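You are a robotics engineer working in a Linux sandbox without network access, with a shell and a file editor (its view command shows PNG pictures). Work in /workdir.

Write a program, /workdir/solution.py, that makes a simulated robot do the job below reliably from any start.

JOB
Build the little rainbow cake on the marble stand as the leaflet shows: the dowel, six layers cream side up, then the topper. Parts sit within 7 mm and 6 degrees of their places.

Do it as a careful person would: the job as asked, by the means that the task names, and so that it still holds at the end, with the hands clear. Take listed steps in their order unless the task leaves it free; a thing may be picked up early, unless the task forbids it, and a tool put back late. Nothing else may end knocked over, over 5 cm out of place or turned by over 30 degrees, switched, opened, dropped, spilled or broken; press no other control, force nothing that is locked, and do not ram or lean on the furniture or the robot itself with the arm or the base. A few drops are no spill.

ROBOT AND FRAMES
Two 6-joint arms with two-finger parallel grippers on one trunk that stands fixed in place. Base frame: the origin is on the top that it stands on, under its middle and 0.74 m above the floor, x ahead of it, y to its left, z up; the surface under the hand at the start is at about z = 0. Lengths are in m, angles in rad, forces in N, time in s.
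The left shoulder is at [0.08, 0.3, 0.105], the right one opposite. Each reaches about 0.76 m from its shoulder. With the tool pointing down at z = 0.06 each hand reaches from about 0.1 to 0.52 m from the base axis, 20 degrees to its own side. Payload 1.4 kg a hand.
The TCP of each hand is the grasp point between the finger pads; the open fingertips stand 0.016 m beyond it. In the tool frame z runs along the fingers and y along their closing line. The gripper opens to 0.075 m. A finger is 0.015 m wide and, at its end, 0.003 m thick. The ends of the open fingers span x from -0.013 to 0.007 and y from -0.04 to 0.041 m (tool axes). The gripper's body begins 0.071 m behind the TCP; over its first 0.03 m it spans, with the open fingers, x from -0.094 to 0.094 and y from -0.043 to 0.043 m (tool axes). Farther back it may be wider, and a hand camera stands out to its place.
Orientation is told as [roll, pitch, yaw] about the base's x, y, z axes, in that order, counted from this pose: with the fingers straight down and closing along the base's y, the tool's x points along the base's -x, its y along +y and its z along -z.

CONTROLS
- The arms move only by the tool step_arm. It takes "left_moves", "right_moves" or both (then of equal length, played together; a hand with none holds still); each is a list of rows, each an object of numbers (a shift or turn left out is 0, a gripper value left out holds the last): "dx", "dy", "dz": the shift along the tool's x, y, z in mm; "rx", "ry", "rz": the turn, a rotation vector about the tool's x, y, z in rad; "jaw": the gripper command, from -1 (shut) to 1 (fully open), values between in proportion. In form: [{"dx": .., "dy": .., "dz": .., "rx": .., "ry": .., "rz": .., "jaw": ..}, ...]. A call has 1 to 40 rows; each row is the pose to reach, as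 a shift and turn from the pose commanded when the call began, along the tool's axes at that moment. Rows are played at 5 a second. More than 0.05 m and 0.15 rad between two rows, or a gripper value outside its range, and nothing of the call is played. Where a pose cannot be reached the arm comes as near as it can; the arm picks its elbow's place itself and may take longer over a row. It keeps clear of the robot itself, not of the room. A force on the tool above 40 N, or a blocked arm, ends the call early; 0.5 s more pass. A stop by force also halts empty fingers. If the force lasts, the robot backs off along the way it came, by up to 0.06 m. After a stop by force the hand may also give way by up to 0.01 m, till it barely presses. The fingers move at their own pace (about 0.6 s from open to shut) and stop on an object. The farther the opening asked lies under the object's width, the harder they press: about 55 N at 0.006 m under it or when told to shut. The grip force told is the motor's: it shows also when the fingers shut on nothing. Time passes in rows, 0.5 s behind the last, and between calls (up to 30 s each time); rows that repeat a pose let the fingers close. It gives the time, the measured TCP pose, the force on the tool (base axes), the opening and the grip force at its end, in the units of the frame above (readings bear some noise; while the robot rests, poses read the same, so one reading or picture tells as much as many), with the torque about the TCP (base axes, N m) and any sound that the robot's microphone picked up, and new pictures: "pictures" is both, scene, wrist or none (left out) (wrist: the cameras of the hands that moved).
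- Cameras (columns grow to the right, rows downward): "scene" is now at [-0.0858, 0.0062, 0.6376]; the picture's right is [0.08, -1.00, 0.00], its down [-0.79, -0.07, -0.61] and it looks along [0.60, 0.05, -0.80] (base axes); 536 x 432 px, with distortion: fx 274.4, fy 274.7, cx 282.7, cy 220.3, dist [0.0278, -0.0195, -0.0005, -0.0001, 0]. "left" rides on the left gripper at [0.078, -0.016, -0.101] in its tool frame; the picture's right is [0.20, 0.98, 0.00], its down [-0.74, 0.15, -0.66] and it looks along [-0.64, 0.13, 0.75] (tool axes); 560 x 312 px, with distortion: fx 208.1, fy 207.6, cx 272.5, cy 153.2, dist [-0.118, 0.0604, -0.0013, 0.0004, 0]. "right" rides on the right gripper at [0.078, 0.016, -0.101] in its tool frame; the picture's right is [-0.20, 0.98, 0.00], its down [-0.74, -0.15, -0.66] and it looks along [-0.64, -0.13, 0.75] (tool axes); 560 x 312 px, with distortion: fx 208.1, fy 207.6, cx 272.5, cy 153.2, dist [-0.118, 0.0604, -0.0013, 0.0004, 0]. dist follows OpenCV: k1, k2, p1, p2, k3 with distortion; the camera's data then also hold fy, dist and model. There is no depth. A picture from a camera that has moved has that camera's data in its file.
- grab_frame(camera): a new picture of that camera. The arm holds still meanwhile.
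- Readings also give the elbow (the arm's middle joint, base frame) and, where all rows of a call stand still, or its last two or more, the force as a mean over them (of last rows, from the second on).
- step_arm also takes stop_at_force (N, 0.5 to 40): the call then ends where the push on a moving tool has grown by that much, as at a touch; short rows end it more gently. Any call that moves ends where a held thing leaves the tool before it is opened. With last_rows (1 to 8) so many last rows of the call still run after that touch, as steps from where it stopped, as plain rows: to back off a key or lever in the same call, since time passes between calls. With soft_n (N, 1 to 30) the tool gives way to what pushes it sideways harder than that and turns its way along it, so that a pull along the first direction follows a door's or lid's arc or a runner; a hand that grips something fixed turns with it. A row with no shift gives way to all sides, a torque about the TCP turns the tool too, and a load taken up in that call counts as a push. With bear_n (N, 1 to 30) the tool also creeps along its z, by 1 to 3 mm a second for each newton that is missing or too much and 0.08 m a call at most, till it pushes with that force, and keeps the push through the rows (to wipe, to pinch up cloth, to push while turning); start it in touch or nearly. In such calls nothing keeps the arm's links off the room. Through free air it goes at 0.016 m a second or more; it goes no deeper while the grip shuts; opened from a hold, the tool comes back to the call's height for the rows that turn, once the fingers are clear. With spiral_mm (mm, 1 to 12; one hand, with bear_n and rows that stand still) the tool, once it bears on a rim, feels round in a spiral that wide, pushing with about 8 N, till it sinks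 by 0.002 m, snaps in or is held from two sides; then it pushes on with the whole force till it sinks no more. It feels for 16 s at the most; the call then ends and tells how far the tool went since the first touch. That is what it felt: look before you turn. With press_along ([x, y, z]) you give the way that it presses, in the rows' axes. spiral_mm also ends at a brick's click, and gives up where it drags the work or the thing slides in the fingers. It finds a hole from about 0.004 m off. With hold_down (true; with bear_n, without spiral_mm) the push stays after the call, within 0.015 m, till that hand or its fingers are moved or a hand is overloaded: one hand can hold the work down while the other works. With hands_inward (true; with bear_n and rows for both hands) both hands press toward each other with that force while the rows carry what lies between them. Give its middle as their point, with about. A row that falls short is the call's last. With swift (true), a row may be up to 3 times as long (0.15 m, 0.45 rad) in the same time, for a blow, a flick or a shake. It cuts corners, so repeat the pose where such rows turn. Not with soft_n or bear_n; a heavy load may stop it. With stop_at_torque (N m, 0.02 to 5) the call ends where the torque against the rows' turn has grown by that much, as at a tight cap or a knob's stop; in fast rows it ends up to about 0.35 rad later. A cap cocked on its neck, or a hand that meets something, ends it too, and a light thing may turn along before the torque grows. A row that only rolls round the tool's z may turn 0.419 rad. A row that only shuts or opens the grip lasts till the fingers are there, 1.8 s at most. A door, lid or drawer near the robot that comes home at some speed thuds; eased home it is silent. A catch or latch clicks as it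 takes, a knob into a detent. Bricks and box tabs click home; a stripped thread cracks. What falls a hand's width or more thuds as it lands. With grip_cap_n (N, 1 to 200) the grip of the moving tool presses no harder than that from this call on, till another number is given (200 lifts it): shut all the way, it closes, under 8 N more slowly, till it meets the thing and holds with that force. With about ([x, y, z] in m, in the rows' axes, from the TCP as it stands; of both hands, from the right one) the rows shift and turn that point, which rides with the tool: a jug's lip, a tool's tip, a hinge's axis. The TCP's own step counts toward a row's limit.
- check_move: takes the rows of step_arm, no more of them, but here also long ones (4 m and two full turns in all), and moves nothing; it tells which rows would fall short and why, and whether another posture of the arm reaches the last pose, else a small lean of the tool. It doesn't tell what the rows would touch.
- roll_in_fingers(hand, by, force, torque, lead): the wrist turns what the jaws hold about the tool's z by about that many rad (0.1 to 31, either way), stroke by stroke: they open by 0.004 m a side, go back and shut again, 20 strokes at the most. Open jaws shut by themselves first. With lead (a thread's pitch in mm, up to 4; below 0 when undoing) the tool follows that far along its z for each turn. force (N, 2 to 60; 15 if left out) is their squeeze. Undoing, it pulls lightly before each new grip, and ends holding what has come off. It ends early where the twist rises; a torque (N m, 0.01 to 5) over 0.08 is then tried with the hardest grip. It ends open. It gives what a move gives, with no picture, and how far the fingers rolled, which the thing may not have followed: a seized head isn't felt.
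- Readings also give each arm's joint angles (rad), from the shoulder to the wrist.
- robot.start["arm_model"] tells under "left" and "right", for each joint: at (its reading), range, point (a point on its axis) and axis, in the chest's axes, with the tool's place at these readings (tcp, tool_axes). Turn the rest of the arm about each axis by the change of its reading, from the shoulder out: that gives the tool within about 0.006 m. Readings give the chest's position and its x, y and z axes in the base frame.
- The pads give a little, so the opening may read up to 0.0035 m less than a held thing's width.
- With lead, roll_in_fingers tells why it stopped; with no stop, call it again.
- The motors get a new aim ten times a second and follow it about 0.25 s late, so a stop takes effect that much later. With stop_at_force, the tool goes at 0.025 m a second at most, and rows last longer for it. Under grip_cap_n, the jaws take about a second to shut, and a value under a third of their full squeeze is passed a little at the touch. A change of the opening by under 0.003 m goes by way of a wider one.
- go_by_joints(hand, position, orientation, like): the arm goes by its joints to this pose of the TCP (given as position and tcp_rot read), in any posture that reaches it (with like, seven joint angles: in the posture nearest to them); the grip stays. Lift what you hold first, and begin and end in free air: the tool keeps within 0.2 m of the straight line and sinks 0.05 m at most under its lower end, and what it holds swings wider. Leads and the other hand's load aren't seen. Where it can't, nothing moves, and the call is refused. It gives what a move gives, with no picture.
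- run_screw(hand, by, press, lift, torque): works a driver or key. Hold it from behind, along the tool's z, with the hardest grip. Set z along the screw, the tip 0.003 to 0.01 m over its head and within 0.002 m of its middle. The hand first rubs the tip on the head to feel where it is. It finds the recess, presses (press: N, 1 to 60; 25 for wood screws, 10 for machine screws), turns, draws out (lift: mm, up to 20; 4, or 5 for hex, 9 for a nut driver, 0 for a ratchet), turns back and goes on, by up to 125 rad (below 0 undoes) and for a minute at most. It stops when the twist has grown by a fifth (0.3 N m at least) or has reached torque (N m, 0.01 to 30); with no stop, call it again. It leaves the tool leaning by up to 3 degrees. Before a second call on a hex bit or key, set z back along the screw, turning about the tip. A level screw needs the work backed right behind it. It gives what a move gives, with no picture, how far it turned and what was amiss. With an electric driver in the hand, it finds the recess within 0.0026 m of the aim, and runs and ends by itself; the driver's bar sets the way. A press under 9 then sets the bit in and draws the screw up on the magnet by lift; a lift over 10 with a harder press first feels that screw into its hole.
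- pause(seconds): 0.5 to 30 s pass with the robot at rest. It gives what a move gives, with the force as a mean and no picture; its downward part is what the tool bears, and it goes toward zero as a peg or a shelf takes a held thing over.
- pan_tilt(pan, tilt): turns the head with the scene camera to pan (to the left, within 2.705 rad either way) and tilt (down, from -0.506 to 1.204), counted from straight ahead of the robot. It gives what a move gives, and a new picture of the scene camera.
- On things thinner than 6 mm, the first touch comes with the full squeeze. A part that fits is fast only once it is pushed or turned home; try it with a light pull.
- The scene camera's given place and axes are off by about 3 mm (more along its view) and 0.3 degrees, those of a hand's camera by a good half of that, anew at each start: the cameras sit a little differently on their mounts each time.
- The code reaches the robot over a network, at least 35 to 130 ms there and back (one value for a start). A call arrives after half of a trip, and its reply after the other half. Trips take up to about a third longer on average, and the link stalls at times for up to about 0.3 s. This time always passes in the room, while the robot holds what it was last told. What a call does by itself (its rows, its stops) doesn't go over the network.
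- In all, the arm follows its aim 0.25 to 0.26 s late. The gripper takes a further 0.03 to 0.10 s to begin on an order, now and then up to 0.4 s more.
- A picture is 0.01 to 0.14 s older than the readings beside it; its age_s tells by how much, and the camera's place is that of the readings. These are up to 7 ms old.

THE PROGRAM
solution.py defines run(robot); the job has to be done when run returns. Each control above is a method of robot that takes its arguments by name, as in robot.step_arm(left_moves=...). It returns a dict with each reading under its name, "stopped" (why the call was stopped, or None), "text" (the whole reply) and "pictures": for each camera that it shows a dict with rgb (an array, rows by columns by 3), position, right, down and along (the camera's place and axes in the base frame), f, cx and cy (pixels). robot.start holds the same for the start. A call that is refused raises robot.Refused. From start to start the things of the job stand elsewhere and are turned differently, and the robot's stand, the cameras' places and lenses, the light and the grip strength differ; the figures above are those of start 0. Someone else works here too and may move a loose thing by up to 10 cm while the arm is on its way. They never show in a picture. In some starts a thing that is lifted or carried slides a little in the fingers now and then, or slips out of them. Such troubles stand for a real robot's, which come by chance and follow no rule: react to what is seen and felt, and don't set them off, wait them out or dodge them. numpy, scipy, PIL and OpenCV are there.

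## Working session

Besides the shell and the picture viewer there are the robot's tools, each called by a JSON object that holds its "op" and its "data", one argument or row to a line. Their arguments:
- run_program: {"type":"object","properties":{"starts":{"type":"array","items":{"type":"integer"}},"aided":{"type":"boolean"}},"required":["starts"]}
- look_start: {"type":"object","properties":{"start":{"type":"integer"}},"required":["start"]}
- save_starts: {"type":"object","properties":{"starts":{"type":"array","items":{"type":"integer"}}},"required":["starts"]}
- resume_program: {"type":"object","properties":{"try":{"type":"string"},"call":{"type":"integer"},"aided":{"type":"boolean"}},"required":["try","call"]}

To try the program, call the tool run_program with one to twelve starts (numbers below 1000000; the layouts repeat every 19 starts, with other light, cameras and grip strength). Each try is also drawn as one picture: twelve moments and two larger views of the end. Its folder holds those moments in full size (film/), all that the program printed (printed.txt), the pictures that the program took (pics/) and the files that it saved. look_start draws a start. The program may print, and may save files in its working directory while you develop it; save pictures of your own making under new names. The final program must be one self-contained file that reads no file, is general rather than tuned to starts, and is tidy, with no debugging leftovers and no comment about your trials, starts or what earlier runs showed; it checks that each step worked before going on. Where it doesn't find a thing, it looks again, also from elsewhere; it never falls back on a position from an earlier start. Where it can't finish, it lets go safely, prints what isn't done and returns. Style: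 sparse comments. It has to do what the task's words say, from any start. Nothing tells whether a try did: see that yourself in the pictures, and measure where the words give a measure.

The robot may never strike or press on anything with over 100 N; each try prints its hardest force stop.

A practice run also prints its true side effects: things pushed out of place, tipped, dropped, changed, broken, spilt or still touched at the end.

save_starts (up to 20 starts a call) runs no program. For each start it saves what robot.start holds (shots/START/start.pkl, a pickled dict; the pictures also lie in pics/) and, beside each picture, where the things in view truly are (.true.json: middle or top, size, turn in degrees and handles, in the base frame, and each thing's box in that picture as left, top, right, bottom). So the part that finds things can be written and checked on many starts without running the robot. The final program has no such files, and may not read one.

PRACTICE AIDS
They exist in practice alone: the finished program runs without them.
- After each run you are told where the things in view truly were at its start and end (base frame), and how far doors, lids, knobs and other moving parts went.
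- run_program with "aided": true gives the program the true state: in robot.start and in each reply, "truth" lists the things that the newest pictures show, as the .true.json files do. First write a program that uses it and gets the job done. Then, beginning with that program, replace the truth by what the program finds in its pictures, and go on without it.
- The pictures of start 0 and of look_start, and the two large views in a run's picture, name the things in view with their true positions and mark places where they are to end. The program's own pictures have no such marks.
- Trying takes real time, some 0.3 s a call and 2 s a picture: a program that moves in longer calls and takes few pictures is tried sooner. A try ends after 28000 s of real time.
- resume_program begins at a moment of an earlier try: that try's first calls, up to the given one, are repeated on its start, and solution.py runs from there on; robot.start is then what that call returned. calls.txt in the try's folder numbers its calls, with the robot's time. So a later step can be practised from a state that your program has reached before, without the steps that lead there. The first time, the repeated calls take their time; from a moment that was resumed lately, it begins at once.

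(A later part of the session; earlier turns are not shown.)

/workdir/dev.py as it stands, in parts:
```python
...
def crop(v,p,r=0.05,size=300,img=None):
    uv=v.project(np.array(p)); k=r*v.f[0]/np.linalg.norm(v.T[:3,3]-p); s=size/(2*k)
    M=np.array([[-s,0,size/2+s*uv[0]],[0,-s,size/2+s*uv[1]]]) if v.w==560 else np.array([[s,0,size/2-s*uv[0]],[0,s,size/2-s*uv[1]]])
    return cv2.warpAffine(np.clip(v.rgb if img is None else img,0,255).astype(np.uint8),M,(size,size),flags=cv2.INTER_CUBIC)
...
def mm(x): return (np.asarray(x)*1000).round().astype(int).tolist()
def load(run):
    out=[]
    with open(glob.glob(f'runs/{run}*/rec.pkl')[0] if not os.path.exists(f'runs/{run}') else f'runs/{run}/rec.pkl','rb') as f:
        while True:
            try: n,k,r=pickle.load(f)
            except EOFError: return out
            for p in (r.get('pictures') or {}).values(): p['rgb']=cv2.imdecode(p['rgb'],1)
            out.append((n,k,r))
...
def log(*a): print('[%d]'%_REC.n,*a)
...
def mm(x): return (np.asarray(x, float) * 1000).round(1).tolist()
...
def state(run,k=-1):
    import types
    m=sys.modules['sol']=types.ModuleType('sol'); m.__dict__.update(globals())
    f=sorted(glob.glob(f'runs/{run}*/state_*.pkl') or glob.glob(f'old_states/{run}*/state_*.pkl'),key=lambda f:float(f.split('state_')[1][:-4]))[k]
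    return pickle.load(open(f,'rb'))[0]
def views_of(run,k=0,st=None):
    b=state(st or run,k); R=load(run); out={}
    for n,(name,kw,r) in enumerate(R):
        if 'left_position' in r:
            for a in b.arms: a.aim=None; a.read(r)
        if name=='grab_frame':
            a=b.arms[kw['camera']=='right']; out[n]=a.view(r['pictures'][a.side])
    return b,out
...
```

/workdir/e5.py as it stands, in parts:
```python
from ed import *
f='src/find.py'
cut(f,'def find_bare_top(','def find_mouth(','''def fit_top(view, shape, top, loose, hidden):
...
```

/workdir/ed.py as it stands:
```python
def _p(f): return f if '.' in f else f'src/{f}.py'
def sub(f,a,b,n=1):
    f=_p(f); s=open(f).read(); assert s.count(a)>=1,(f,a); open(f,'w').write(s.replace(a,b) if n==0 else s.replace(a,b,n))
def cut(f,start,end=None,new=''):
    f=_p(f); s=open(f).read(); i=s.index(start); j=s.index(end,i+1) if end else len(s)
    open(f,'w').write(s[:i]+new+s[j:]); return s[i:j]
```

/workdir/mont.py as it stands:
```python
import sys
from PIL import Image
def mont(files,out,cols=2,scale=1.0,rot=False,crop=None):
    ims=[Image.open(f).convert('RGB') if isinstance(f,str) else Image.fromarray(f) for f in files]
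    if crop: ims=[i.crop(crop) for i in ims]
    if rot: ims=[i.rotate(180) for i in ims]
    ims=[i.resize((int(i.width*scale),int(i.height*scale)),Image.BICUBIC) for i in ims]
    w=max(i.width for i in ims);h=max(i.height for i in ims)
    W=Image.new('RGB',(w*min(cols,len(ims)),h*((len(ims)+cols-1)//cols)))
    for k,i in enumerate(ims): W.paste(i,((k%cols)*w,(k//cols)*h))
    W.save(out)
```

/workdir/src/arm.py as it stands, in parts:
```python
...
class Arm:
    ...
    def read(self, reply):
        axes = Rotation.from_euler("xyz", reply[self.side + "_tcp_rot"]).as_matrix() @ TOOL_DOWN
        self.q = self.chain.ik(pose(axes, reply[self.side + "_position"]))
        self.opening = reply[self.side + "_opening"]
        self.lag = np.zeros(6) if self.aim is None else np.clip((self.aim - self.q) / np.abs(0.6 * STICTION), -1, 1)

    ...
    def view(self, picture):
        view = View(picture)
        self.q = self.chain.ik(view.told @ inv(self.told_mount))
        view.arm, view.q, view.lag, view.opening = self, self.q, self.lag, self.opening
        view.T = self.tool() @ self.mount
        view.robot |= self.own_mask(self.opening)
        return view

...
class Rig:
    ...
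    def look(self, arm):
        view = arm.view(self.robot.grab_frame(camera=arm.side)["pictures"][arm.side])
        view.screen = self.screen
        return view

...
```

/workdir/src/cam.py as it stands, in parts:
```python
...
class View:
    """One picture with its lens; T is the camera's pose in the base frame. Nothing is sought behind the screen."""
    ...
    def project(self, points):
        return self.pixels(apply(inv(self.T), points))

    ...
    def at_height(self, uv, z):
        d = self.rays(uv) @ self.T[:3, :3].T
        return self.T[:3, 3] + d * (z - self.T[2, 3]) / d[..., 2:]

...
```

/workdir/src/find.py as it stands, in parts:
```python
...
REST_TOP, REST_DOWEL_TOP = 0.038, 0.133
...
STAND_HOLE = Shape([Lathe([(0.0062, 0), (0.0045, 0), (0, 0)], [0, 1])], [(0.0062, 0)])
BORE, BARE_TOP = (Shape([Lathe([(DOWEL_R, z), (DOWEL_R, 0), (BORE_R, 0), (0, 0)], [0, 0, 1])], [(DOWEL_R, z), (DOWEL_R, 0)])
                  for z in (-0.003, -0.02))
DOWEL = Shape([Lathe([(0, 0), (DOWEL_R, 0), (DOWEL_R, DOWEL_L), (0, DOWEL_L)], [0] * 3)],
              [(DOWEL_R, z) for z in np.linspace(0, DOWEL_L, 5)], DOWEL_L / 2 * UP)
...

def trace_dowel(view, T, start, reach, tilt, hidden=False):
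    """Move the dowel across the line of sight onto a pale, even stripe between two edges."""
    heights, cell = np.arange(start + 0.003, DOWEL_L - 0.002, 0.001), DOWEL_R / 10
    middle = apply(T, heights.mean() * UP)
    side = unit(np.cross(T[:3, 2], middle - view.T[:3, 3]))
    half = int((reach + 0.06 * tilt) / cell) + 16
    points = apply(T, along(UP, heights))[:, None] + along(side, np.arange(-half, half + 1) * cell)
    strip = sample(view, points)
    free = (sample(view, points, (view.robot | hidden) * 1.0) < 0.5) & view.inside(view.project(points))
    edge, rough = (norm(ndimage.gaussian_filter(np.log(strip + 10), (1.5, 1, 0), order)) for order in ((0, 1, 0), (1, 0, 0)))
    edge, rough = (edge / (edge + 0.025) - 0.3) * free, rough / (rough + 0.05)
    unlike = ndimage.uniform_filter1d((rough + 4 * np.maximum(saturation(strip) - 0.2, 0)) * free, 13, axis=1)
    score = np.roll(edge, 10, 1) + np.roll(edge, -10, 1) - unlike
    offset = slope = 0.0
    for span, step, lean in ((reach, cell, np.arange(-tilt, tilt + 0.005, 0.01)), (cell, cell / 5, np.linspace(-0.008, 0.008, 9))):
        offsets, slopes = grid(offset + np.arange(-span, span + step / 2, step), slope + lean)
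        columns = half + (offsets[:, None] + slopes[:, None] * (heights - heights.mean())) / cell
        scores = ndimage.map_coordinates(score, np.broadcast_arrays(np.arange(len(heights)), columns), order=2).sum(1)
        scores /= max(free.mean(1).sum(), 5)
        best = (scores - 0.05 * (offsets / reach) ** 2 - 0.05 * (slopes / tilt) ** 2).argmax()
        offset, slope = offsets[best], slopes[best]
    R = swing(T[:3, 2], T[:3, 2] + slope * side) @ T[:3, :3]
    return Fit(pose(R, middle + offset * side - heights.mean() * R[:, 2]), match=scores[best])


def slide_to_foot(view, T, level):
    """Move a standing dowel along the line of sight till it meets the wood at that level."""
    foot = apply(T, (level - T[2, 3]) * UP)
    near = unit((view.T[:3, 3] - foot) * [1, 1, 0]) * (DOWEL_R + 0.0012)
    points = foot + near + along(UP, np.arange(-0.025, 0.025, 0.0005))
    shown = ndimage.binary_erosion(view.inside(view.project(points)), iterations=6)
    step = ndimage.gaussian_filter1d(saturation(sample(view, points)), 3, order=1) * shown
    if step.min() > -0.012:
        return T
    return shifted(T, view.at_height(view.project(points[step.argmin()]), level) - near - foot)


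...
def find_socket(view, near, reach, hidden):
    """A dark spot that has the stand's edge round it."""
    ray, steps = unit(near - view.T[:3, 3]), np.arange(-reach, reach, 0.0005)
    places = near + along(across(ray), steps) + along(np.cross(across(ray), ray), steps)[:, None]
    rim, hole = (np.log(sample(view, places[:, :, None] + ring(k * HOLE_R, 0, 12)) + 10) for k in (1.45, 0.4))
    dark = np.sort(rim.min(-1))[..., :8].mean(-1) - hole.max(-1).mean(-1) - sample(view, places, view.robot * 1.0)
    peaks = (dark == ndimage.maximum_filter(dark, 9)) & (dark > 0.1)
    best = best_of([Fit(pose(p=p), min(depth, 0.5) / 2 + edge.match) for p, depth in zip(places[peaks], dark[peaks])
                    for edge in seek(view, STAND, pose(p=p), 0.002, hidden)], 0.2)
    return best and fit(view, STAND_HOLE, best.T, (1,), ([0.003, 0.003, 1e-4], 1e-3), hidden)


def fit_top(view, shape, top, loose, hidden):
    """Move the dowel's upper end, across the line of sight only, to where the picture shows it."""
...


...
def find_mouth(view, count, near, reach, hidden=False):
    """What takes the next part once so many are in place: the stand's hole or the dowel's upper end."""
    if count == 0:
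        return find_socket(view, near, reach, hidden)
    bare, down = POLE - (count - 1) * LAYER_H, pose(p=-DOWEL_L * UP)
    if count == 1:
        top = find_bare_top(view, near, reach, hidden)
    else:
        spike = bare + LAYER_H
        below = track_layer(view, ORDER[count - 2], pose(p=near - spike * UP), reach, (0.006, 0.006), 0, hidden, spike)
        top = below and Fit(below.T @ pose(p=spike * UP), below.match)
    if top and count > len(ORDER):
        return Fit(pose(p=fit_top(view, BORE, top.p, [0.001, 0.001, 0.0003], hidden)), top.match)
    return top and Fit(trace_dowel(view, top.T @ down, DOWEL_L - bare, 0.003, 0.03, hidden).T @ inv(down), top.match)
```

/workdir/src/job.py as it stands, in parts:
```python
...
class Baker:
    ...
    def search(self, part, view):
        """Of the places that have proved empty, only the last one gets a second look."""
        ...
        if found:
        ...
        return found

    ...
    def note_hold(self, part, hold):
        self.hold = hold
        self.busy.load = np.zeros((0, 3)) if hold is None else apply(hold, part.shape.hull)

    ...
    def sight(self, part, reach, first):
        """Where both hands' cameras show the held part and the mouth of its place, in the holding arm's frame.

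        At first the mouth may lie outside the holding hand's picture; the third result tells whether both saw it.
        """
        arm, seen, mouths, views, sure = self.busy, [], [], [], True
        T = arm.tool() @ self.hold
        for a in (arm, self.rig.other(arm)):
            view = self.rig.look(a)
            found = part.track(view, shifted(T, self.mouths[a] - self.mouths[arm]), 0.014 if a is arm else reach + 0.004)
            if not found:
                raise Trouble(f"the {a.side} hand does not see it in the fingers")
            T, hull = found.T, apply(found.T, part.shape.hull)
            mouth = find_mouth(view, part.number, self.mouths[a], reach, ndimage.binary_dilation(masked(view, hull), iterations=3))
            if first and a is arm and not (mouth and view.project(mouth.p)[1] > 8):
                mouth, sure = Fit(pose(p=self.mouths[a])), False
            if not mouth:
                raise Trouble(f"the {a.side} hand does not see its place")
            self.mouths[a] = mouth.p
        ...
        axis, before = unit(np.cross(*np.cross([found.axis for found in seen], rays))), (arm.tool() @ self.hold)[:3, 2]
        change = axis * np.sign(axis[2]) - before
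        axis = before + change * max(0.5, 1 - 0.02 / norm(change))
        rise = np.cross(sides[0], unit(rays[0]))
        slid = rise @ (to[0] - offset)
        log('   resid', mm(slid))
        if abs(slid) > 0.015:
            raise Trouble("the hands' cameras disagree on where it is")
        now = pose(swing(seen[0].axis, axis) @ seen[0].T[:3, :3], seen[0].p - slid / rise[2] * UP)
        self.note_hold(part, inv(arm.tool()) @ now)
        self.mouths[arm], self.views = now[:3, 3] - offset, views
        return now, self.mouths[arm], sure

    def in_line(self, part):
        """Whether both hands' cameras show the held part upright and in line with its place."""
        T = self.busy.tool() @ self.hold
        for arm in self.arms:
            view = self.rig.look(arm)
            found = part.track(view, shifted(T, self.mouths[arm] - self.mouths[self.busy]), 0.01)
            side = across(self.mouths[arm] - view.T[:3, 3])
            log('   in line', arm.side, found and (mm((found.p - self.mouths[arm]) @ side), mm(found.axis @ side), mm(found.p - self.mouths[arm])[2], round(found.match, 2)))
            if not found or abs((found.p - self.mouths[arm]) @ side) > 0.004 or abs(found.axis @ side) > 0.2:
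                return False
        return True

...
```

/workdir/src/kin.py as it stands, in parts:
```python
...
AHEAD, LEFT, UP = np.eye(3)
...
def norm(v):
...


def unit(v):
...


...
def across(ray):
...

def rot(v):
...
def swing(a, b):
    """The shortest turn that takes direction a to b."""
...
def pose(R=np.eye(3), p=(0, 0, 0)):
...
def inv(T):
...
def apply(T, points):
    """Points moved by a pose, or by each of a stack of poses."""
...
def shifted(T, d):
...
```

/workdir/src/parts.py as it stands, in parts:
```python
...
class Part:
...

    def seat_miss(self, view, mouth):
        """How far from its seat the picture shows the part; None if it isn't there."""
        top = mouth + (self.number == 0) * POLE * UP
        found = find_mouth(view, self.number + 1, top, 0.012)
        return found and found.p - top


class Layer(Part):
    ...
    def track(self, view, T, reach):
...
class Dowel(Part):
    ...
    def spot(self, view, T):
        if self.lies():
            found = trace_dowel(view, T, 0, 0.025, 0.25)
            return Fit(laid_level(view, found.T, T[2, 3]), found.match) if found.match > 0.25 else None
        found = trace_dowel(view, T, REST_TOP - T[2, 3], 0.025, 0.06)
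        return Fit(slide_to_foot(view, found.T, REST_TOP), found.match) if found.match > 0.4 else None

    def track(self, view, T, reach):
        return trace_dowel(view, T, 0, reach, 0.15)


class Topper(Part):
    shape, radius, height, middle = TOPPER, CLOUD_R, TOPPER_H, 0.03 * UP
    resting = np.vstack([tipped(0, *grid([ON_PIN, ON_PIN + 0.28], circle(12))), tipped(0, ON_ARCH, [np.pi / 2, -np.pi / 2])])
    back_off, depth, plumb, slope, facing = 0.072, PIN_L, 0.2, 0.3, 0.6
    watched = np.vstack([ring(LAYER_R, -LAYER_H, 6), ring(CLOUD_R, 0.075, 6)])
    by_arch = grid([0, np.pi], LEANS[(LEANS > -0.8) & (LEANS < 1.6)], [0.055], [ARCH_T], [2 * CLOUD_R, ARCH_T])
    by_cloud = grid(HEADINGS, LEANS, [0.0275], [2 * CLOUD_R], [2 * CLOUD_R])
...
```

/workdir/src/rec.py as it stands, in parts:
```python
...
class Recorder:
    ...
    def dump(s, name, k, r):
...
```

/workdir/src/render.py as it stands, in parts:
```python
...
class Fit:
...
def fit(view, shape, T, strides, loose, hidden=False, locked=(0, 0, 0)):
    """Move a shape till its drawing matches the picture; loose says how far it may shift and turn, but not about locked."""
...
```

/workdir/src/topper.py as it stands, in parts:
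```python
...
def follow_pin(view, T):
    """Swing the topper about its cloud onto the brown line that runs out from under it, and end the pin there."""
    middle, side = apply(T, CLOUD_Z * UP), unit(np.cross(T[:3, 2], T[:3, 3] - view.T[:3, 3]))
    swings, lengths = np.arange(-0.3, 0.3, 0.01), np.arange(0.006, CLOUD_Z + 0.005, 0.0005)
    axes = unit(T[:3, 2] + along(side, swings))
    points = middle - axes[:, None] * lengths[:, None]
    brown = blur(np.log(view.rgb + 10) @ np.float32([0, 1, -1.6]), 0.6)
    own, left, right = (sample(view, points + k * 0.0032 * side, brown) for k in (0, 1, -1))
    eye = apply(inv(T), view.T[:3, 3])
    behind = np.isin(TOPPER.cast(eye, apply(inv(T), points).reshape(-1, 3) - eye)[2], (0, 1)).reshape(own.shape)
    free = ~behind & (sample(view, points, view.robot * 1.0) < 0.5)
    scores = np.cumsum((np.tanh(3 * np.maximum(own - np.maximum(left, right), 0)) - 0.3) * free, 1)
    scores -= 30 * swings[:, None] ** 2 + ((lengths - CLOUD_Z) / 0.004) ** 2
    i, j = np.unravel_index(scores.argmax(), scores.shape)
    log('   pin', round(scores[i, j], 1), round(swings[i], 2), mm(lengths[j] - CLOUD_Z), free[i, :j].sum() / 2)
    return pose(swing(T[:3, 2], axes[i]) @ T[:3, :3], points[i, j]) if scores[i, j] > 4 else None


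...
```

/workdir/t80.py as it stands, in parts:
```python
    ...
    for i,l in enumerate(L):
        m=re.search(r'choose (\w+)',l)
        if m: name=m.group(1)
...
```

```bash
cd /workdir && cat > e3.py <<'E'
from ed import *
sub('topper','if scores[i, j] > 4 else None','if scores[i, j] > 8.5 else None')
sub('job','@ side) > 0.004 or abs(found.axis @ side) > 0.2:','@ side) > 0.005 or abs(found.axis @ side) > 0.23:')
sub('find','''        return Fit(pose(p=fit_top(view, BORE, top.p, [0.001, 0.001, 0.0003], hidden)), top.match)''',
'''        over_cream = unit(view.T[:3, 3] - top.p)[2] > 0.2
        return Fit(pose(p=fit_top(view, BORE, top.p, [0.001, 0.001, 0.0003], hidden)), top.match) if over_cream else top''')
sub('find','''    return best and fit(view, STAND_HOLE, best.T, (1,), ([0.003, 0.003, 1e-4], 1e-3), hidden)''',
'''    found = best and fit(view, STAND_HOLE, best.T, (1,), ([0.003, 0.003, 1e-4], 1e-3), hidden)
    return found and Fit(pose(p=view.at_height(view.project(found.p), near[2])), found.match)''')
E
python3 e3.py; cat > t83.py <<'E'
from dev import *
import re
S=[]
for f in sorted(glob.glob('runs/*/log.txt')):
    run=f.split('/')[1]
    if run<'018' or not os.path.exists(f'runs/{run}/rec.pkl') or not glob.glob(f'runs/{run}/state*'): continue
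    L=open(f).read().split('\n'); seq=[]
    for l in L:
        if 'sunk' in l or 'TROUBLE' in l or 'CHECK' in l: break
        m=re.search(r'(\w+) held (\[.*?\]) (\[.*?\]) (\S+) mouth (\[.*?\])',l)
        if m: seq.append((int(l[1:].split()[0]),m.group(1),np.array(eval(m.group(2)))/1e3,unit(np.array(eval(m.group(3)))),np.array(eval(m.group(5)))/1e3))
    if len(seq)<4: continue
    try: b,V=views_of(run,0)
    except Exception as e: print(run,e); continue
    R=load(run); out=[]
    for n,side,p,ax,mo in seq:
        v=V[n]; v.arm=None; t={x['name']:x for x in R[n][2].get('truth') or []}
        out.append((n,side,pose(swing(UP,ax),p),mo,v,t.get('cake dowel'),t.get('marble cake stand')))
    S.append((run,out))
pickle.dump(S,open('dowel_seqs.pkl','wb')); print(len(S))
E
python3 t83.py
```

```text
26
```

```bash
cd /workdir && cat > t84.py <<'E'
from dev import *
import inspect
S=pickle.load(open('dowel_seqs.pkl','rb'))
src=open('src/find.py').read(); src=src[src.index('def trace_dowel'):src.index('def slide_to_foot')]
old='(edge / (edge + 0.025) - 0.3)'
V={'old':old,'max7':'(edge / (ndimage.maximum_filter1d(edge, 7, 1) + 0.025) - 0.3)','max11':'(edge / (ndimage.maximum_filter1d(edge, 11, 1) + 0.025) - 0.3)',
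 'max7b':'(edge / (ndimage.maximum_filter1d(edge, 7, 1) + 0.015) - 0.3)', 'max9c':'(edge / (ndimage.maximum_filter1d(edge, 9, 1) + 0.01) - 0.3)'}
F={}
for k,x in V.items():
    g=dict(globals()); exec(src.replace(old,x),g); F[k]=g['trace_dowel']
tot={k:[] for k in F}
for run,seq in S:
    holder=seq[0][1]; row=[]
    for k,f in F.items():
        rng=np.random.default_rng(0); feet=[]; ms=[]; w=[]
        v0,T0=seq[0][4],seq[0][2]; C=inv(v0.T)@T0; side=unit(np.cross(C[:3,2],C[:3,3]))
        for n,s,T,mo,v,td,ts in seq:
            r=[f(v,pose(rot(rng.normal(0,.02,3))@T[:3,:3],T[:3,3]+rng.normal(0,.001,3)),0,0.014,0.15) for _ in range(3)]
            if s==holder: feet+=[apply(inv(v.T),x.p)@side for x in r]; ms+=[x.match for x in r]
            else: w.append(np.std([x.p@across(T[:3,3]-v.T[:3,3]) for x in r]))
        row.append((np.std(feet)*1e3,np.mean(feet)*1e3,np.mean(ms),np.mean(w)*1e3)); tot[k].append(row[-1])
    print(run,' | '.join('%.2f %5.2f %.2f %.2f'%x for x in row))
for k in tot: print(k,np.mean(tot[k],0))
E
python3 t84.py
```

```text
025_start26 0.57  0.88 0.31 0.18 | 0.21  0.33 0.28 0.06 | 0.21  0.35 0.28 0.06 | 0.21  0.33 0.41 0.06 | 0.26  0.37 0.49 0.06
025_start27 0.29 -0.88 0.29 0.08 | 0.16 -0.97 0.25 0.04 | 0.20 -1.02 0.24 0.04 | 0.18 -0.92 0.35 0.04 | 0.27 -0.95 0.42 0.02
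025_start28 0.49 -0.03 0.37 0.06 | 0.29 -0.29 0.30 0.05 | 0.29 -0.29 0.30 0.03 | 0.30 -0.28 0.44 0.04 | 0.30 -0.28 0.53 0.03
025_start29 0.21 -1.19 0.23 0.06 | 0.17 -1.13 0.21 0.06 | 0.17 -1.14 0.21 0.05 | 0.18 -1.10 0.34 0.05 | 0.19 -1.12 0.42 0.05
025_start31 0.20 -0.71 0.19 0.05 | 0.17 -0.84 0.14 0.01 | 0.17 -0.84 0.12 0.01 | 0.18 -0.84 0.25 0.05 | 0.18 -0.84 0.32 0.04
025_start32 0.12 -1.49 0.37 0.05 | 0.08 -1.54 0.32 0.03 | 0.06 -1.57 0.30 0.02 | 0.08 -1.54 0.43 0.03 | 0.10 -1.52 0.49 0.02
025_start33 0.13  0.96 0.24 0.02 | 0.11  1.03 0.18 0.03 | 0.05  1.03 0.18 0.03 | 0.08  1.00 0.32 0.03 | 0.08  1.00 0.42 0.05
025_start34 0.40 -0.95 0.25 0.03 | 0.16 -1.15 0.20 0.03 | 0.16 -1.16 0.19 0.03 | 0.15 -1.16 0.31 0.03 | 0.17 -1.14 0.38 0.02
025_start36 0.11  0.16 0.36 0.03 | 0.07  0.35 0.26 0.03 | 0.09  0.37 0.26 0.03 | 0.08  0.31 0.37 0.05 | 0.09  0.29 0.44 0.05
028_start19 0.09  2.24 0.45 0.05 | 0.24  2.97 0.26 0.03 | 0.21  2.96 0.25 0.03 | 0.28  2.92 0.33 0.04 | 0.32  2.89 0.37 0.03
028_start21 0.16  0.45 0.29 0.05 | 0.13  0.35 0.28 0.04 | 0.13  0.35 0.27 0.04 | 0.13  0.34 0.41 0.05 | 0.15  0.36 0.48 0.03
028_start23 0.14  1.05 0.22 0.08 | 0.20  0.96 0.21 0.04 | 0.20  0.96 0.21 0.04 | 0.20  0.96 0.35 0.05 | 0.20  0.96 0.45 0.06
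028_start24 0.13  0.72 0.21 0.09 | 0.14  0.80 0.20 0.04 | 0.14  0.80 0.19 0.04 | 0.14  0.79 0.35 0.04 | 0.14  0.79 0.45 0.04
028_start25 0.19 -0.84 0.56 0.06 | 0.08 -0.83 0.51 0.03 | 0.08 -0.88 0.50 0.03 | 0.08 -0.83 0.62 0.03 | 0.08 -0.82 0.67 0.04
028_start26 0.51  0.49 0.30 0.06 | 0.17 -0.01 0.27 0.04 | 0.17  0.00 0.27 0.05 | 0.19 -0.05 0.40 0.04 | 0.22  0.01 0.49 0.04
028_start28 0.35 -0.51 0.34 0.05 | 0.13 -0.58 0.30 0.04 | 0.13 -0.60 0.30 0.05 | 0.15 -0.63 0.43 0.05 | 0.15 -0.64 0.51 0.05
028_start30 0.21  0.43 0.44 0.05 | 0.05  0.48 0.41 0.04 | 0.05  0.48 0.41 0.04 | 0.05  0.48 0.55 0.03 | 0.05  0.48 0.62 0.03
028_start33 0.13 -0.04 0.34 0.03 | 0.11  0.01 0.32 0.03 | 0.09 -0.00 0.32 0.03 | 0.09  0.00 0.46 0.03 | 0.11 -0.01 0.56 0.03
028_start35 0.25  1.16 0.22 0.04 | 0.18  1.18 0.19 0.04 | 0.18  1.15 0.18 0.04 | 0.19  1.17 0.33 0.02 | 0.19  1.16 0.43 0.02
030_start40 0.11 -0.15 0.23 0.02 | 0.05 -0.22 0.22 0.04 | 0.07 -0.19 0.22 0.05 | 0.07 -0.23 0.36 0.03 | 0.08 -0.21 0.45 0.05
030_start45 0.25  0.44 0.27 0.09 | 0.09  0.41 0.26 0.05 | 0.09  0.40 0.25 0.03 | 0.11  0.39 0.39 0.05 | 0.11  0.37 0.47 0.05
030_start47 0.24  2.06 0.32 0.05 | 0.22  2.14 0.30 0.05 | 0.22  2.14 0.30 0.05 | 0.20  2.09 0.43 0.04 | 0.20  2.09 0.52 0.06
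030_start51 0.09  0.55 0.23 0.06 | 0.15  0.61 0.19 0.06 | 0.15  0.61 0.18 0.06 | 0.15  0.61 0.30 0.02 | 0.15  0.61 0.37 0.03
033_start101 0.35  0.63 0.44 0.08 | 0.17  0.80 0.38 0.05 | 0.19  0.80 0.37 0.05 | 0.18  0.81 0.51 0.04 | 0.20  0.81 0.58 0.03
033_start107 0.07 -0.92 0.32 0.07 | 0.09 -0.97 0.26 0.06 | 0.06 -0.94 0.24 0.06 | 0.09 -0.97 0.39 0.07 | 0.12 -0.94 0.46 0.06
033_start110 0.69  0.39 0.30 0.05 | 1.63  0.55 0.19 0.04 | 0.24  0.19 0.18 0.04 | 2.26  0.94 0.29 0.04 | 1.61  0.53 0.34 0.04
old [0.2479 0.1876 0.3112 0.0591]
max7 [0.2017 0.1698 0.2643 0.0405]
max11 [0.1471 0.1531 0.2579 0.0397]
max7b [0.2313 0.176  0.3897 0.0401]
max9c [0.2197 0.1632 0.4663 0.0403]
```

```bash
cd /workdir && python3 - <<'E'
s=open('t84.py').read()
i=s.index("V={"); j=s.index("F={}")
s=s[:i]+"""V={'old':old,**{f'max{w}_{c}':f'(edge / (ndimage.maximum_filter1d(edge, {w}, 1) + {c}) - 0.3)' for w,c in ((9,0.02),(11,0.025),(11,0.02),(15,0.02))}}
"""+s[j:]
s=s.replace("0,0.014,0.15)","0,*((0.005,0.07) if s==holder else (0.014,0.15)))")
open('t84.py','w').write(s)
E
python3 t84.py | tail -8
cat > t85.py <<'E'
from dev import *
import re
src=open('src/find.py').read(); src=src[src.index('def trace_dowel'):src.index('def slide_to_foot')]
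g=dict(globals()); exec(src.replace('(edge / (edge + 0.025) - 0.3)','(edge / (ndimage.maximum_filter1d(edge, 11, 1) + 0.02) - 0.3)'),g); new=g['trace_dowel']
for f in sorted(glob.glob('runs/*/log.txt')):
    run=f.split('/')[1]
    if run<'028' or not os.path.exists(f'runs/{run}/rec.pkl') or not glob.glob(f'runs/{run}/state*'): continue
    L=open(f).read().split('\n'); name=None; todo=[]
    for l in L:
        m=re.search(r'choose (\w+)',l)
        if m: name=m.group(1)
        m=re.search(r'spot \[.*?\] \((\[.*?\]), (\[.*?\])',l) or re.search(r'at grasp (\[.*?\]) (\[.*?\])',l)
        if m and name=='dowel': todo.append((int(l[1:].split()[0]),np.array(eval(m.group(1)))/1e3,unit(np.array(eval(m.group(2)))),eval(l[l.index("('TRUE"):])))
    if not todo: continue
    b,V=views_of(run,0); o=[]
    for n,p,ax,t in todo[:9]:
        T=pose(swing(UP,ax),p); a=(0,0.025,0.25) if ax[2]<.5 else (REST_TOP-p[2],0.025,0.06)
        x,y=trace_dowel(V[n],T,*a),new(V[n],T,*a)
        o.append('%s%s %.2f/%.2f %.1f'%('SL'[int(ax[2]<.5)],'' if norm(apply(T,DOWEL.middle)*1e3-t[1])<25 else 'X',x.match,y.match,norm(x.p-y.p)*1e3))
    print(run[4:],'; '.join(o))
E
python3 t85.py
```

```text
033_start101 0.32  0.70 0.48 0.08 | 0.17  0.80 0.48 0.05 | 0.17  0.81 0.41 0.05 | 0.17  0.81 0.47 0.05 | 0.17  0.79 0.46 0.05
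033_start107 0.07 -0.89 0.37 0.07 | 0.09 -0.92 0.36 0.07 | 0.09 -0.92 0.28 0.06 | 0.09 -0.92 0.35 0.07 | 0.09 -0.93 0.32 0.07
033_start110 0.69  0.42 0.35 0.05 | 0.30  0.24 0.26 0.04 | 0.27  0.23 0.21 0.04 | 0.27  0.22 0.26 0.04 | 0.27  0.22 0.26 0.03
old [0.2834 0.2014 0.3589 0.0591]
max9_0.02 [0.1627 0.1724 0.3659 0.041 ]
max11_0.025 [0.1607 0.1759 0.2976 0.0397]
max11_0.02 [0.1634 0.1708 0.3628 0.0407]
max15_0.02 [0.1609 0.1717 0.358  0.042 ]
start19 S 0.89/0.95 0.0; S 1.16/1.21 0.0
start21 S 0.82/0.84 0.0; S 1.25/1.24 0.0
start23 S 0.85/0.90 0.1; S 1.20/1.21 0.1
start24 S 0.94/1.02 0.0; S 0.99/0.93 0.6
start25 S 0.99/1.04 0.0; S 1.25/1.10 0.0
start26 S 0.71/0.80 0.0; S 1.10/1.05 0.1
start28 S 0.80/0.87 0.0; S 1.13/1.19 0.0
start30 S 0.82/0.89 0.0; S 1.23/1.29 0.1
start33 S 0.77/0.82 0.1; S 0.80/0.87 0.0; S 1.29/1.30 0.2
start35 S 0.76/0.85 0.1; S 1.10/0.85 0.1
start39 S 0.78/0.83 0.0; S 1.17/1.12 0.0; L 0.88/0.87 0.5; L 0.79/0.79 0.1
start41 S 0.94/1.02 0.0; S 1.00/1.01 1.0
start42 S 0.87/0.92 0.0; S 1.20/1.20 0.1
start44 S 0.88/0.91 0.1; S 1.17/1.15 0.1; L 1.07/1.12 0.0; L 1.08/1.09 0.1; L 1.08/1.10 0.1; L 1.11/1.09 1.0
start46 S 0.90/0.96 0.0; S 1.26/1.32 0.1; L 1.33/1.33 0.0; L 1.09/1.08 0.0; L 1.06/1.05 0.1; L 1.32/1.29 0.1; L 1.04/1.05 0.0; L 1.07/1.08 0.0; L 1.06/1.06 0.0
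start48 S 0.94/0.96 0.1; S 1.30/1.29 0.0; L 1.07/1.12 0.0; L 0.99/1.07 0.3; L 1.12/1.15 0.0; L 1.19/1.21 0.0; LX 0.75/0.77 0.2; LX 0.76/0.76 0.0; LX 0.76/0.75 0.0
start50 S 0.83/0.85 0.1; S 0.93/0.98 0.2; S 0.99/0.77 0.5; L 1.12/1.16 0.0; L 1.24/1.29 0.1
start53 S 0.88/0.96 0.0; S 1.23/1.29 0.0; S 1.22/1.28 0.0; L 1.04/1.01 0.1; L 1.09/1.04 0.3; L 1.09/1.06 0.2; L 0.94/0.93 0.1; L 0.76/0.40 0.2; L 0.71/0.37 0.5
start40 S 0.79/0.84 0.0; S 1.11/1.07 0.0
start45 S 0.83/0.89 0.0; S 1.20/1.20 0.0
start47 S 0.82/0.88 0.1; S 1.31/1.31 0.1
start48 S 0.93/0.94 0.1; S 1.29/1.31 0.0; L 1.08/1.13 0.6; L 0.77/0.73 1.2; L 1.24/1.27 0.0; L 1.32/1.27 0.2; L 1.21/1.14 0.0; L 1.30/0.93 0.1; L 1.30/0.91 0.2
start49 S 0.81/0.88 0.1; S 0.97/0.93 1.1; L 1.19/1.23 0.1; L 0.78/0.75 0.8; L 0.77/0.71 0.8
start51 S 0.85/0.91 0.0; S 1.27/1.24 0.0
start52 S 0.89/0.93 0.1; S 1.32/1.35 0.0; L 0.98/1.01 0.2; L 1.00/1.02 0.2; L 1.14/1.18 0.4; L 1.00/1.05 0.1; L 1.24/1.22 0.0; L 0.88/0.55 1.8
start54 S 0.81/0.90 0.0; S 1.04/0.82 0.0; LX 0.58/0.59 2.7; LX 0.55/0.15 2.5; LX 0.51/0.13 1.8; LX 0.51/0.16 0.2; LX 0.53/0.16 0.5
start101 S 0.76/0.77 0.1; S 1.15/1.05 0.0
start106 S 0.70/0.78 0.0; S 1.11/1.15 0.0
start107 S 0.85/0.85 0.0; S 0.91/0.95 0.1; S 1.31/1.28 0.1; S 1.29/1.28 0.1
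start110 S 0.95/1.02 0.0; S 0.95/0.94 1.0; S 0.95/0.90 1.4
```

```bash
cd /workdir && python3 - <<'E'
from ed import *
sub('find','''    edge, rough = (edge / (edge + 0.025) - 0.3) * free, rough / (rough + 0.05)''',
'''    edge, rough = (edge / (ndimage.maximum_filter1d(edge, 11, 1) + 0.02) - 0.3) * free, rough / (rough + 0.05)''')
sub('parts','if found.match > 0.25 else None','if found.match > 0.3 else None')
E
cat > t86.py <<'E'
from dev import *
S=pickle.load(open('dowel_seqs.pkl','rb'))
for run,seq in S:
    b=state(run,0); holder=seq[0][1]; arm=b.arms[holder=='right']; o=[]
    for (n,s,T,mo,v,td,ts),(n2,s2,T2,mo2,v2,_,_) in zip(seq[::2],seq[1::2]):
        f=[trace_dowel(v,T,0,0.005,0.12),trace_dowel(v2,T2,0,0.005,0.12)]
        ax=unit(np.cross(*[np.cross(x.axis,x.p-w.T[:3,3]) for x,w in zip(f,(v,v2))])); ax*=np.sign(ax[2])
        tool=v.T@inv(arm.mount)
        mech=unit(np.cross(tool[:3,1],np.cross(f[1].axis,f[1].p-v2.T[:3,3]))); mech*=np.sign(mech[2])
        o.append('%4.0f y%.1f (%.1f %.1f T%s)'%(ax@tool[:3,1]*1e3,apply(inv(tool),f[0].p)[1]*1e3,np.degrees(np.arccos(ax[2])),np.degrees(np.arccos(mech[2])),td and td['tilt']))
    print(run[4:],*o[:5])
E
python3 t86.py
```

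```text
start26    4 y-0.8 (0.2 0.4 T1)   -4 y-0.5 (2.2 2.2 T2)    1 y-0.7 (0.4 0.3 T2)
start27   -4 y-1.0 (0.9 0.8 T0)    6 y-1.4 (0.7 0.4 T0)   -2 y-1.1 (0.3 0.2 T0)
start28  -33 y0.5 (2.2 1.8 T2)  -20 y-0.3 (0.7 1.9 T1)  -25 y-0.4 (1.2 2.4 T1)  -25 y-0.5 (0.7 2.1 T1)
start29   -3 y-0.5 (0.8 0.6 T1)    9 y-0.9 (1.2 1.2 T1)    9 y-0.8 (0.5 0.6 T0)
start31    9 y-1.1 (0.8 1.0 T0)   -3 y-0.7 (0.4 0.5 T1)
start32   -6 y-0.1 (1.0 0.6 T0)   -3 y-0.2 (0.3 0.4 T1)
start33    3 y-1.2 (1.7 1.9 T1)    0 y-1.0 (1.1 1.2 T0)
start34   -0 y-1.3 (0.5 0.5 T1)  -16 y-0.8 (1.4 1.3 T1)  -10 y-1.1 (0.8 0.7 T1)  -12 y-0.9 (0.6 0.6 T1)
start36  -11 y-0.7 (2.0 2.2 T2)   -7 y-0.8 (0.2 0.3 T1)
start19    1 y-0.8 (1.9 1.9 T2)  -10 y-0.7 (1.0 0.2 T0)   -6 y-1.0 (0.5 0.2 T1)  -10 y-0.8 (1.4 0.6 T1)  -13 y-0.7 (1.8 0.9 T1)
start21   -6 y0.3 (0.7 0.3 T1)   -2 y0.0 (0.1 0.2 T1)   -3 y0.2 (0.0 0.1 T1)   -3 y0.3 (0.3 0.2 T0)   -0 y0.4 (0.3 0.3 T1)
start23  -14 y0.1 (1.0 1.0 T1)   -3 y-0.3 (0.6 0.6 T1)   -1 y-0.2 (1.0 1.0 T1)
start24   -0 y-0.2 (2.5 2.6 T1)   -7 y-0.1 (0.7 0.7 T0)   -4 y-0.3 (0.7 0.9 T0)
start25    1 y0.8 (1.2 1.1 T1)   -7 y1.0 (0.7 0.9 T1)   -1 y0.8 (0.8 0.9 T1)
start26   -0 y-0.5 (0.3 0.3 T1)    3 y-0.7 (0.5 0.4 T1)    1 y-0.5 (0.2 0.2 T1)
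start28  -14 y-0.2 (0.9 1.4 T1)   -7 y-0.8 (1.4 1.8 T1)   -6 y-1.0 (1.5 1.8 T1)
start30   -5 y-0.8 (0.9 0.6 T1)   -2 y-0.7 (0.4 0.4 T1)   -5 y-0.5 (0.7 0.5 T0)
start33    2 y-0.4 (0.5 0.7 T1)    9 y-0.9 (1.0 1.3 T1)    3 y-0.8 (0.7 0.9 T1)    8 y-1.0 (0.2 0.8 T1)
start35    6 y-0.2 (1.2 1.2 T1)   -7 y0.2 (1.2 1.2 T1)   -4 y0.1 (0.1 0.2 T2)
start40   -6 y0.4 (1.1 0.9 T0)   -6 y0.2 (0.3 0.3 T0)   -3 y-0.0 (0.4 0.5 T0)
start45    2 y-0.2 (0.4 0.5 T1)   -1 y-0.1 (0.1 0.1 T1)   -1 y-0.2 (0.3 0.4 T1)
start47   -4 y-1.1 (2.5 2.7 T1)  -16 y-0.7 (1.7 2.0 T0)  -18 y-0.7 (1.6 2.0 T0)
start51    5 y-0.8 (0.1 0.4 T0)    0 y-0.5 (0.6 0.6 T1)
start101    5 y-0.3 (0.1 0.4 T1)   15 y-0.8 (1.5 0.6 T1)    9 y-0.5 (0.6 0.8 T0)    8 y-0.3 (0.4 1.0 T1)
start107   -0 y-0.3 (0.7 0.7 T1)    1 y-0.4 (0.1 0.1 T1)   -3 y-0.3 (0.1 0.1 T1)
start110  -19 y0.1 (1.3 0.2 T1)  -28 y0.1 (1.3 0.5 T0)  -34 y0.0 (1.3 0.9 T1)  -34 y-0.1 (0.4 1.6 T2)  -39 y-0.0 (1.3 1.1 T1)
```

```bash
cd /workdir && python3 - <<'E'
from ed import *
sub('parts','''    def seat_miss(self, view, mouth):
        """How far''','''    def squared(self, hold):
        """The pose in the tool's frame once the pads have had their say."""
        return hold

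    def check(self, view, T):
        """Track the part in a picture of the hand that holds it."""
        return self.track(view, T, 0.014)

    def seat_miss(self, view, mouth):
        """How far''')
sub('parts','''        return trace_dowel(view, T, 0, reach, 0.15)
''','''        return trace_dowel(view, T, 0, reach, 0.15)

    def squared(self, hold):
        axis, (x, y, z) = hold[:3, 2], hold[:3, 3]
        return pose(swing(axis, axis * [1, 0, 1]) @ hold[:3, :3], (x, np.clip(y, -0.001, 0.001), z))

    def check(self, view, T):
        return trace_dowel(view, T, 0, 0.004, 0.01)
''')
sub('job','''        self.hold = hold
''','''        self.hold = None if hold is None else part.squared(hold)
''')
sub('job','''            view = self.rig.look(a)
            found = part.track(view, shifted(T, self.mouths[a] - self.mouths[arm]), 0.014 if a is arm else reach + 0.004)
''','''            view = self.rig.look(a)
            found = part.check(view, T) if a is arm else part.track(view, shifted(T, self.mouths[a] - self.mouths[arm]), reach + 0.004)
''')
sub('job','''        now = pose(swing(seen[0].axis, axis) @ seen[0].T[:3, :3], seen[0].p - slid / rise[2] * UP)
        self.note_hold(part, inv(arm.tool()) @ now)
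''','''        self.note_hold(part, inv(arm.tool()) @ pose(swing(seen[0].axis, axis) @ seen[0].T[:3, :3], seen[0].p - slid / rise[2] * UP))
        now = arm.tool() @ self.hold
''')
E
ls runs/032_start106 runs/032_start106/pics | head -30; sed -n 60,130p runs/032_start106/calls.txt | cut -c1-150
```

```text
runs/032_start106:
calls.txt
film
film.png
pics
printed.txt
solution.py

runs/032_start106/pics:
000_left.json
000_left.png
000_right.json
000_right.png
000_scene.json
000_scene.png
003_scene.json
003_scene.png
006_left.json
006_left.png
007_right.json
007_right.png
009_left.json
009_left.png
010_right.json
010_right.png
013_left.json
013_left.png
014_right.json
014_right.png
017_right.json
60 130.6 s step_arm
61 130.7 s grab_frame
62 131.1 s grab_frame
63 136.1 s step_arm
64 136.2 s grab_frame
65 136.6 s grab_frame
66 139.2 s step_arm
67 139.3 s grab_frame
68 139.7 s grab_frame
69 144.4 s step_arm
70 145.7 s step_arm
71 147.7 s step_arm
72 147.8 s grab_frame
73 154.1 s step_arm
74 158.6 s step_arm
75 158.7 s grab_frame
76 166.2 s step_arm
77 166.3 s grab_frame
78 167.7 s step_arm
79 169.7 s step_arm
80 172.8 s step_arm
81 176.1 s step_arm
82 176.2 s grab_frame
83 176.5 s grab_frame
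84 182.4 s step_arm
85 182.5 s grab_frame
86 183.0 s grab_frame
87 188.1 s step_arm
88 188.2 s grab_frame
89 188.6 s grab_frame
90 193.7 s step_arm
91 193.8 s grab_frame
92 194.3 s grab_frame
93 197.0 s step_arm
94 197.1 s grab_frame
95 197.4 s grab_frame
96 202.1 s step_arm
97 203.4 s step_arm
98 205.4 s step_arm
99 205.5 s grab_frame
100 208.3 s step_arm
101 208.4 s grab_frame
102 216.6 s step_arm
103 216.8 s grab_frame
104 218.6 s step_arm
105 220.7 s step_arm
106 222.8 s step_arm
107 226.2 s step_arm
108 231.6 s step_arm
109 231.7 s grab_frame
110 232.2 s grab_frame
111 237.7 s step_arm
112 237.8 s grab_frame
113 238.3 s grab_frame
114 243.5 s step_arm
115 243.6 s grab_frame
116 244.1 s grab_frame
117 249.6 s step_arm
118 249.7 s grab_frame
119 250.2 s grab_frame
120 255.8 s step_arm
121 256.0 s grab_frame
122 256.4 s grab_frame
123 261.5 s step_arm
124 261.6 s grab_frame
125 262.1 s grab_frame
126 267.2 s step_arm
127 267.3 s grab_frame
128 267.9 s grab_frame
129 273.3 s step_arm
130 273.4 s grab_frame
```

```bash
cd /workdir && cat runs/032_start106/pics/109_*.json | head -c 600; echo; cat > t87.py <<'E'
from dev import *
from PIL import Image
ims=[]
def pic(run,n):
    f=glob.glob(f'runs/{run}/pics/{n:03d}_*.png')[0]; d=json.load(open(f[:-4]+'.json')); d['rgb']=np.array(Image.open(f).convert('RGB')); return View(d),f
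for n in list(range(109,134,3))+list(range(110,135,3)):
    v,f=pic('032_start106',n); ims.append(crop(v,np.array([.24,-.065,.15]),0.06,240)); print(f[-14:],mm(v.T[:3,3]),v.T[:3,2].round(3))
mont(ims,'v/a.png',5,1)
E
python3 t87.py
```

```text
cat: 'runs/032_start106/pics/109_*.json': No such file or directory
Traceback (most recent call last):
  File "/workdir/t87.py", line 7, in <module>
    v,f=pic('032_start106',n); ims.append(crop(v,np.array([.24,-.065,.15]),0.06,240)); print(f[-14:],mm(v.T[:3,3]),v.T[:3,2].round(3))
        ~~~^^^^^^^^^^^^^^^^^^
  File "/workdir/t87.py", line 5, in pic
    f=glob.glob(f'runs/{run}/pics/{n:03d}_*.png')[0]; d=json.load(open(f[:-4]+'.json')); d['rgb']=np.array(Image.open(f).convert('RGB')); return View(d),f
      ~~~~~~~~~~~~~~~~~~~~~~~~~~~~~~~~~~~~~~~~~~~^^^
IndexError: list index out of range
```

View /workdir/v/a.png

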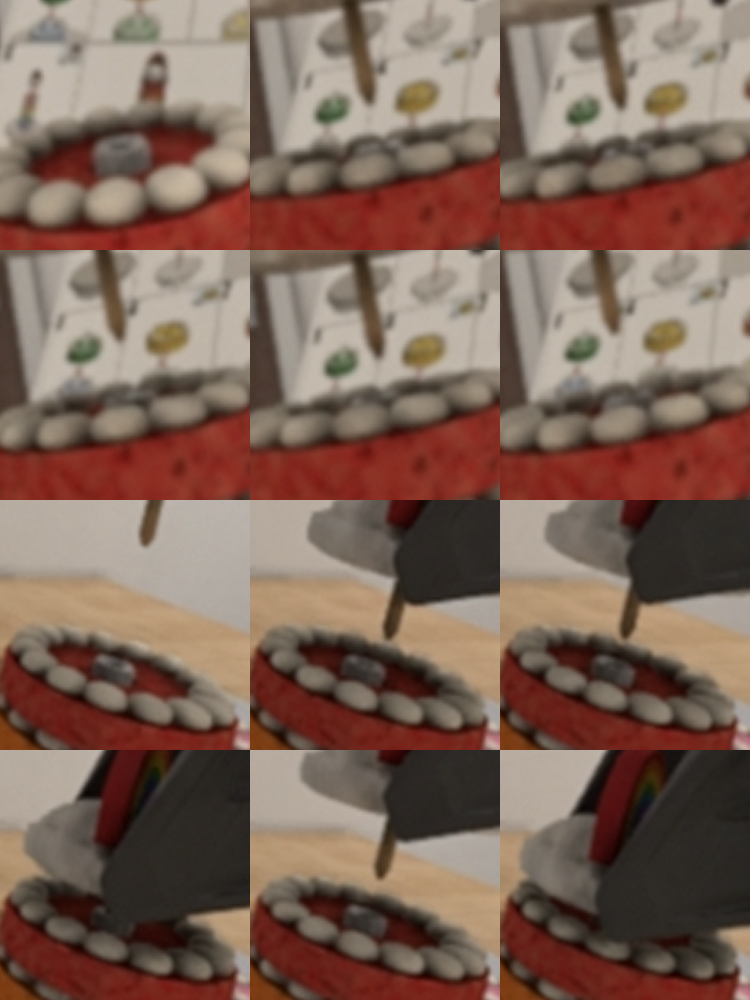

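```bash
cd /workdir && ls runs/032_start106/pics/*.png | sed 's/.*\///' | tr '\n' ' '; echo; sed -n 130,330p runs/032_start106/calls.txt | awk '{printf "%s:%s:%s ", $1,$2,substr($4,1,2)}'
```

```text
000_left.png 000_right.png 000_scene.png 003_scene.png 006_left.png 007_right.png 009_left.png 010_right.png 013_left.png 014_right.png 017_right.png 020_right.png 026_right.png 027_left.png 030_right.png 031_left.png 033_left.png 034_right.png 039_left.png 042_left.png 045_left.png 048_left.png 055_left.png 056_right.png 059_left.png 060_right.png 063_left.png 064_right.png 066_left.png 067_right.png 070_left.png 071_right.png 074_left.png 075_right.png 077_left.png 078_right.png 081_left.png 082_right.png 084_left.png 085_right.png 090_right.png 094_right.png 097_right.png 103_right.png 104_left.png 106_right.png 107_left.png 110_right.png 111_left.png 113_right.png 114_left.png 116_left.png 117_right.png 122_left.png 124_left.png 127_left.png 134_left.png 135_right.png 137_left.png 138_right.png 140_left.png 141_right.png 144_left.png 145_right.png 147_left.png 148_right.png 151_left.png 152_right.png 154_left.png 155_right.png 157_left.png 158_right.png 161_left.png 162_right.png 170_scene.png 175_left.png 176_right.png 178_left.png 179_right.png 181_left.png 182_right.png 185_left.png 186_right.png 188_left.png 189_right.png 191_left.png 192_right.png 195_left.png 196_right.png 198_left.png 199_right.png 201_left.png 202_right.png 210_scene.png 216_left.png 219_left.png 221_left.png 228_left.png 229_right.png 231_left.png 232_right.png 234_left.png 235_right.png 237_left.png 238_right.png 241_left.png 242_right.png 244_left.png 245_right.png 249_right.png 251_left.png 253_left.png 260_left.png 261_right.png 263_left.png 264_right.png 268_right.png 271_left.png 273_left.png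 278_left.png 279_right.png 281_left.png 282_right.png 285_left.png 286_right.png 290_right.png 292_left.png 294_left.png 301_left.png 302_right.png 304_left.png 305_right.png 307_left.png 308_right.png 310_left.png 311_right.png 313_left.png 314_right.png 317_left.png 318_right.png 320_left.png 321_right.png 323_left.png 324_right.png 326_left.png 327_right.png 335_scene.png 339_left.png 340_right.png 342_left.png 343_right.png 345_left.png 346_right.png 349_left.png 350_right.png 352_left.png 353_right.png 355_left.png 356_right.png 358_left.png 359_right.png 363_right.png 366_right.png 369_right.png 371_right.png 373_right.png 382_left.png 385_left.png 387_left.png 395_left.png 397_left.png 400_left.png 405_left.png 406_right.png 408_left.png 409_right.png 411_left.png 412_right.png 414_left.png 415_right.png 417_left.png 418_right.png 421_left.png 422_right.png 425_left.png 426_right.png 428_left.png 429_right.png 431_left.png 432_right.png 436_right.png 
130:273.4:gr 131:274.0:gr 132:279.2:st 133:279.4:gr 134:279.9:gr 135:285.5:st 136:287.1:st 137:292.3:st 138:293.1:go 139:297.8:st 140:298.6:go 141:299.8:pa 142:307.3:st 143:312.5:st 144:317.9:st 145:318.0:gr 146:318.4:gr 147:324.1:st 148:324.2:gr 149:324.7:gr 150:329.9:st 151:330.1:gr 152:330.6:gr 153:335.8:st 154:335.9:gr 155:336.4:gr 156:342.3:st 157:342.4:gr 158:342.9:gr 159:349.0:st 160:349.1:gr 161:349.6:gr 162:355.0:st 163:355.1:gr 164:355.6:gr 165:360.9:st 166:361.0:gr 167:361.5:gr 168:367.2:st 169:367.3:gr 170:367.9:gr 171:373.5:st 172:375.1:st 173:380.1:st 174:380.9:go 175:385.6:st 176:386.5:go 177:387.6:pa 178:393.2:st 179:396.6:st 180:397.8:st 181:399.8:st 182:402.0:st 183:402.1:gr 184:410.9:st 185:411.0:gr 186:416.7:st 187:416.8:gr 188:418.7:st 189:420.7:st 190:424.7:st 191:429.8:st 192:435.2:st 193:435.4:gr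 194:435.8:gr 195:441.1:st 196:441.2:gr 197:441.7:gr 198:447.2:st 199:447.3:gr 200:447.8:gr 201:453.4:st 202:453.5:gr 203:453.9:gr 204:459.2:st 205:459.3:gr 206:459.7:gr 207:462.3:st 208:462.4:gr 209:462.7:gr 210:466.9:st 211:468.1:st 212:470.1:st 213:470.2:gr 214:473.9:st 215:474.0:gr 216:482.2:st 217:482.4:gr 218:483.7:st 219:485.6:st 220:487.9:st 221:490.9:st 222:496.3:st 223:496.4:gr 224:497.0:gr 225:499.7:st 226:499.8:gr 227:500.1:gr 228:503.6:st 229:504.9:st 230:506.9:st 231:507.0:gr 232:510.3:st 233:510.4:gr 234:518.6:st 235:518.7:gr 236:520.7:st 237:522.7:st 238:526.0:st 239:531.2:st 240:531.3:gr 241:531.8:gr 242:536.9:st 243:537.0:gr 244:537.5:gr 245:540.2:st 246:540.3:gr 247:540.6:gr 248:543.3:st 249:544.6:st 250:546.6:st 251:546.7:gr 252:549.5:st 253:549.6:gr 254:557.8:st 255:557.9:gr 256:559.3:st 257:561.1:st 258:563.8:st 259:566.4:st 260:571.8:st 261:571.9:gr 262:572.4:gr 263:577.8:st 264:577.9:gr 265:578.5:gr 266:584.1:st 267:584.2:gr 268:584.7:gr 269:589.6:st 270:589.8:gr 271:590.2:gr 272:595.2:st 273:595.4:gr 274:595.9:gr 275:601.5:st 276:601.6:gr 277:602.1:gr 278:607.8:st 279:607.9:gr 280:608.4:gr 281:613.4:st 282:613.5:gr 283:614.1:gr 284:619.7:st 285:619.8:gr 286:620.4:gr 287:626.0:st 288:627.4:st 289:632.5:st 290:633.3:go 291:638.0:st 292:638.9:go 293:640.0:pa 294:647.2:st 295:652.4:st 296:657.8:st 297:657.9:gr 298:658.5:gr 299:663.9:st 300:664.0:gr 301:664.5:gr 302:669.7:st 303:669.8:gr 304:670.3:gr 305:675.4:st 306:675.5:gr 307:676.0:gr 308:681.2:st 309:681.3:gr 310:681.8:gr 311:686.8:st 312:686.9:gr 313:687.4:gr 314:690.0:st 315:690.1:gr 316:690.4:gr 317:693.1:st 318:694.3:st 319:696.4:st 320:696.5:gr 321:703.1:st 322:708.0:st 323:708.1:gr 324:717.7:st 325:717.8:gr 326:723.4:st 327:723.5:gr 328:729.1:st 329:729.3:gr 330:731.2:st 
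```

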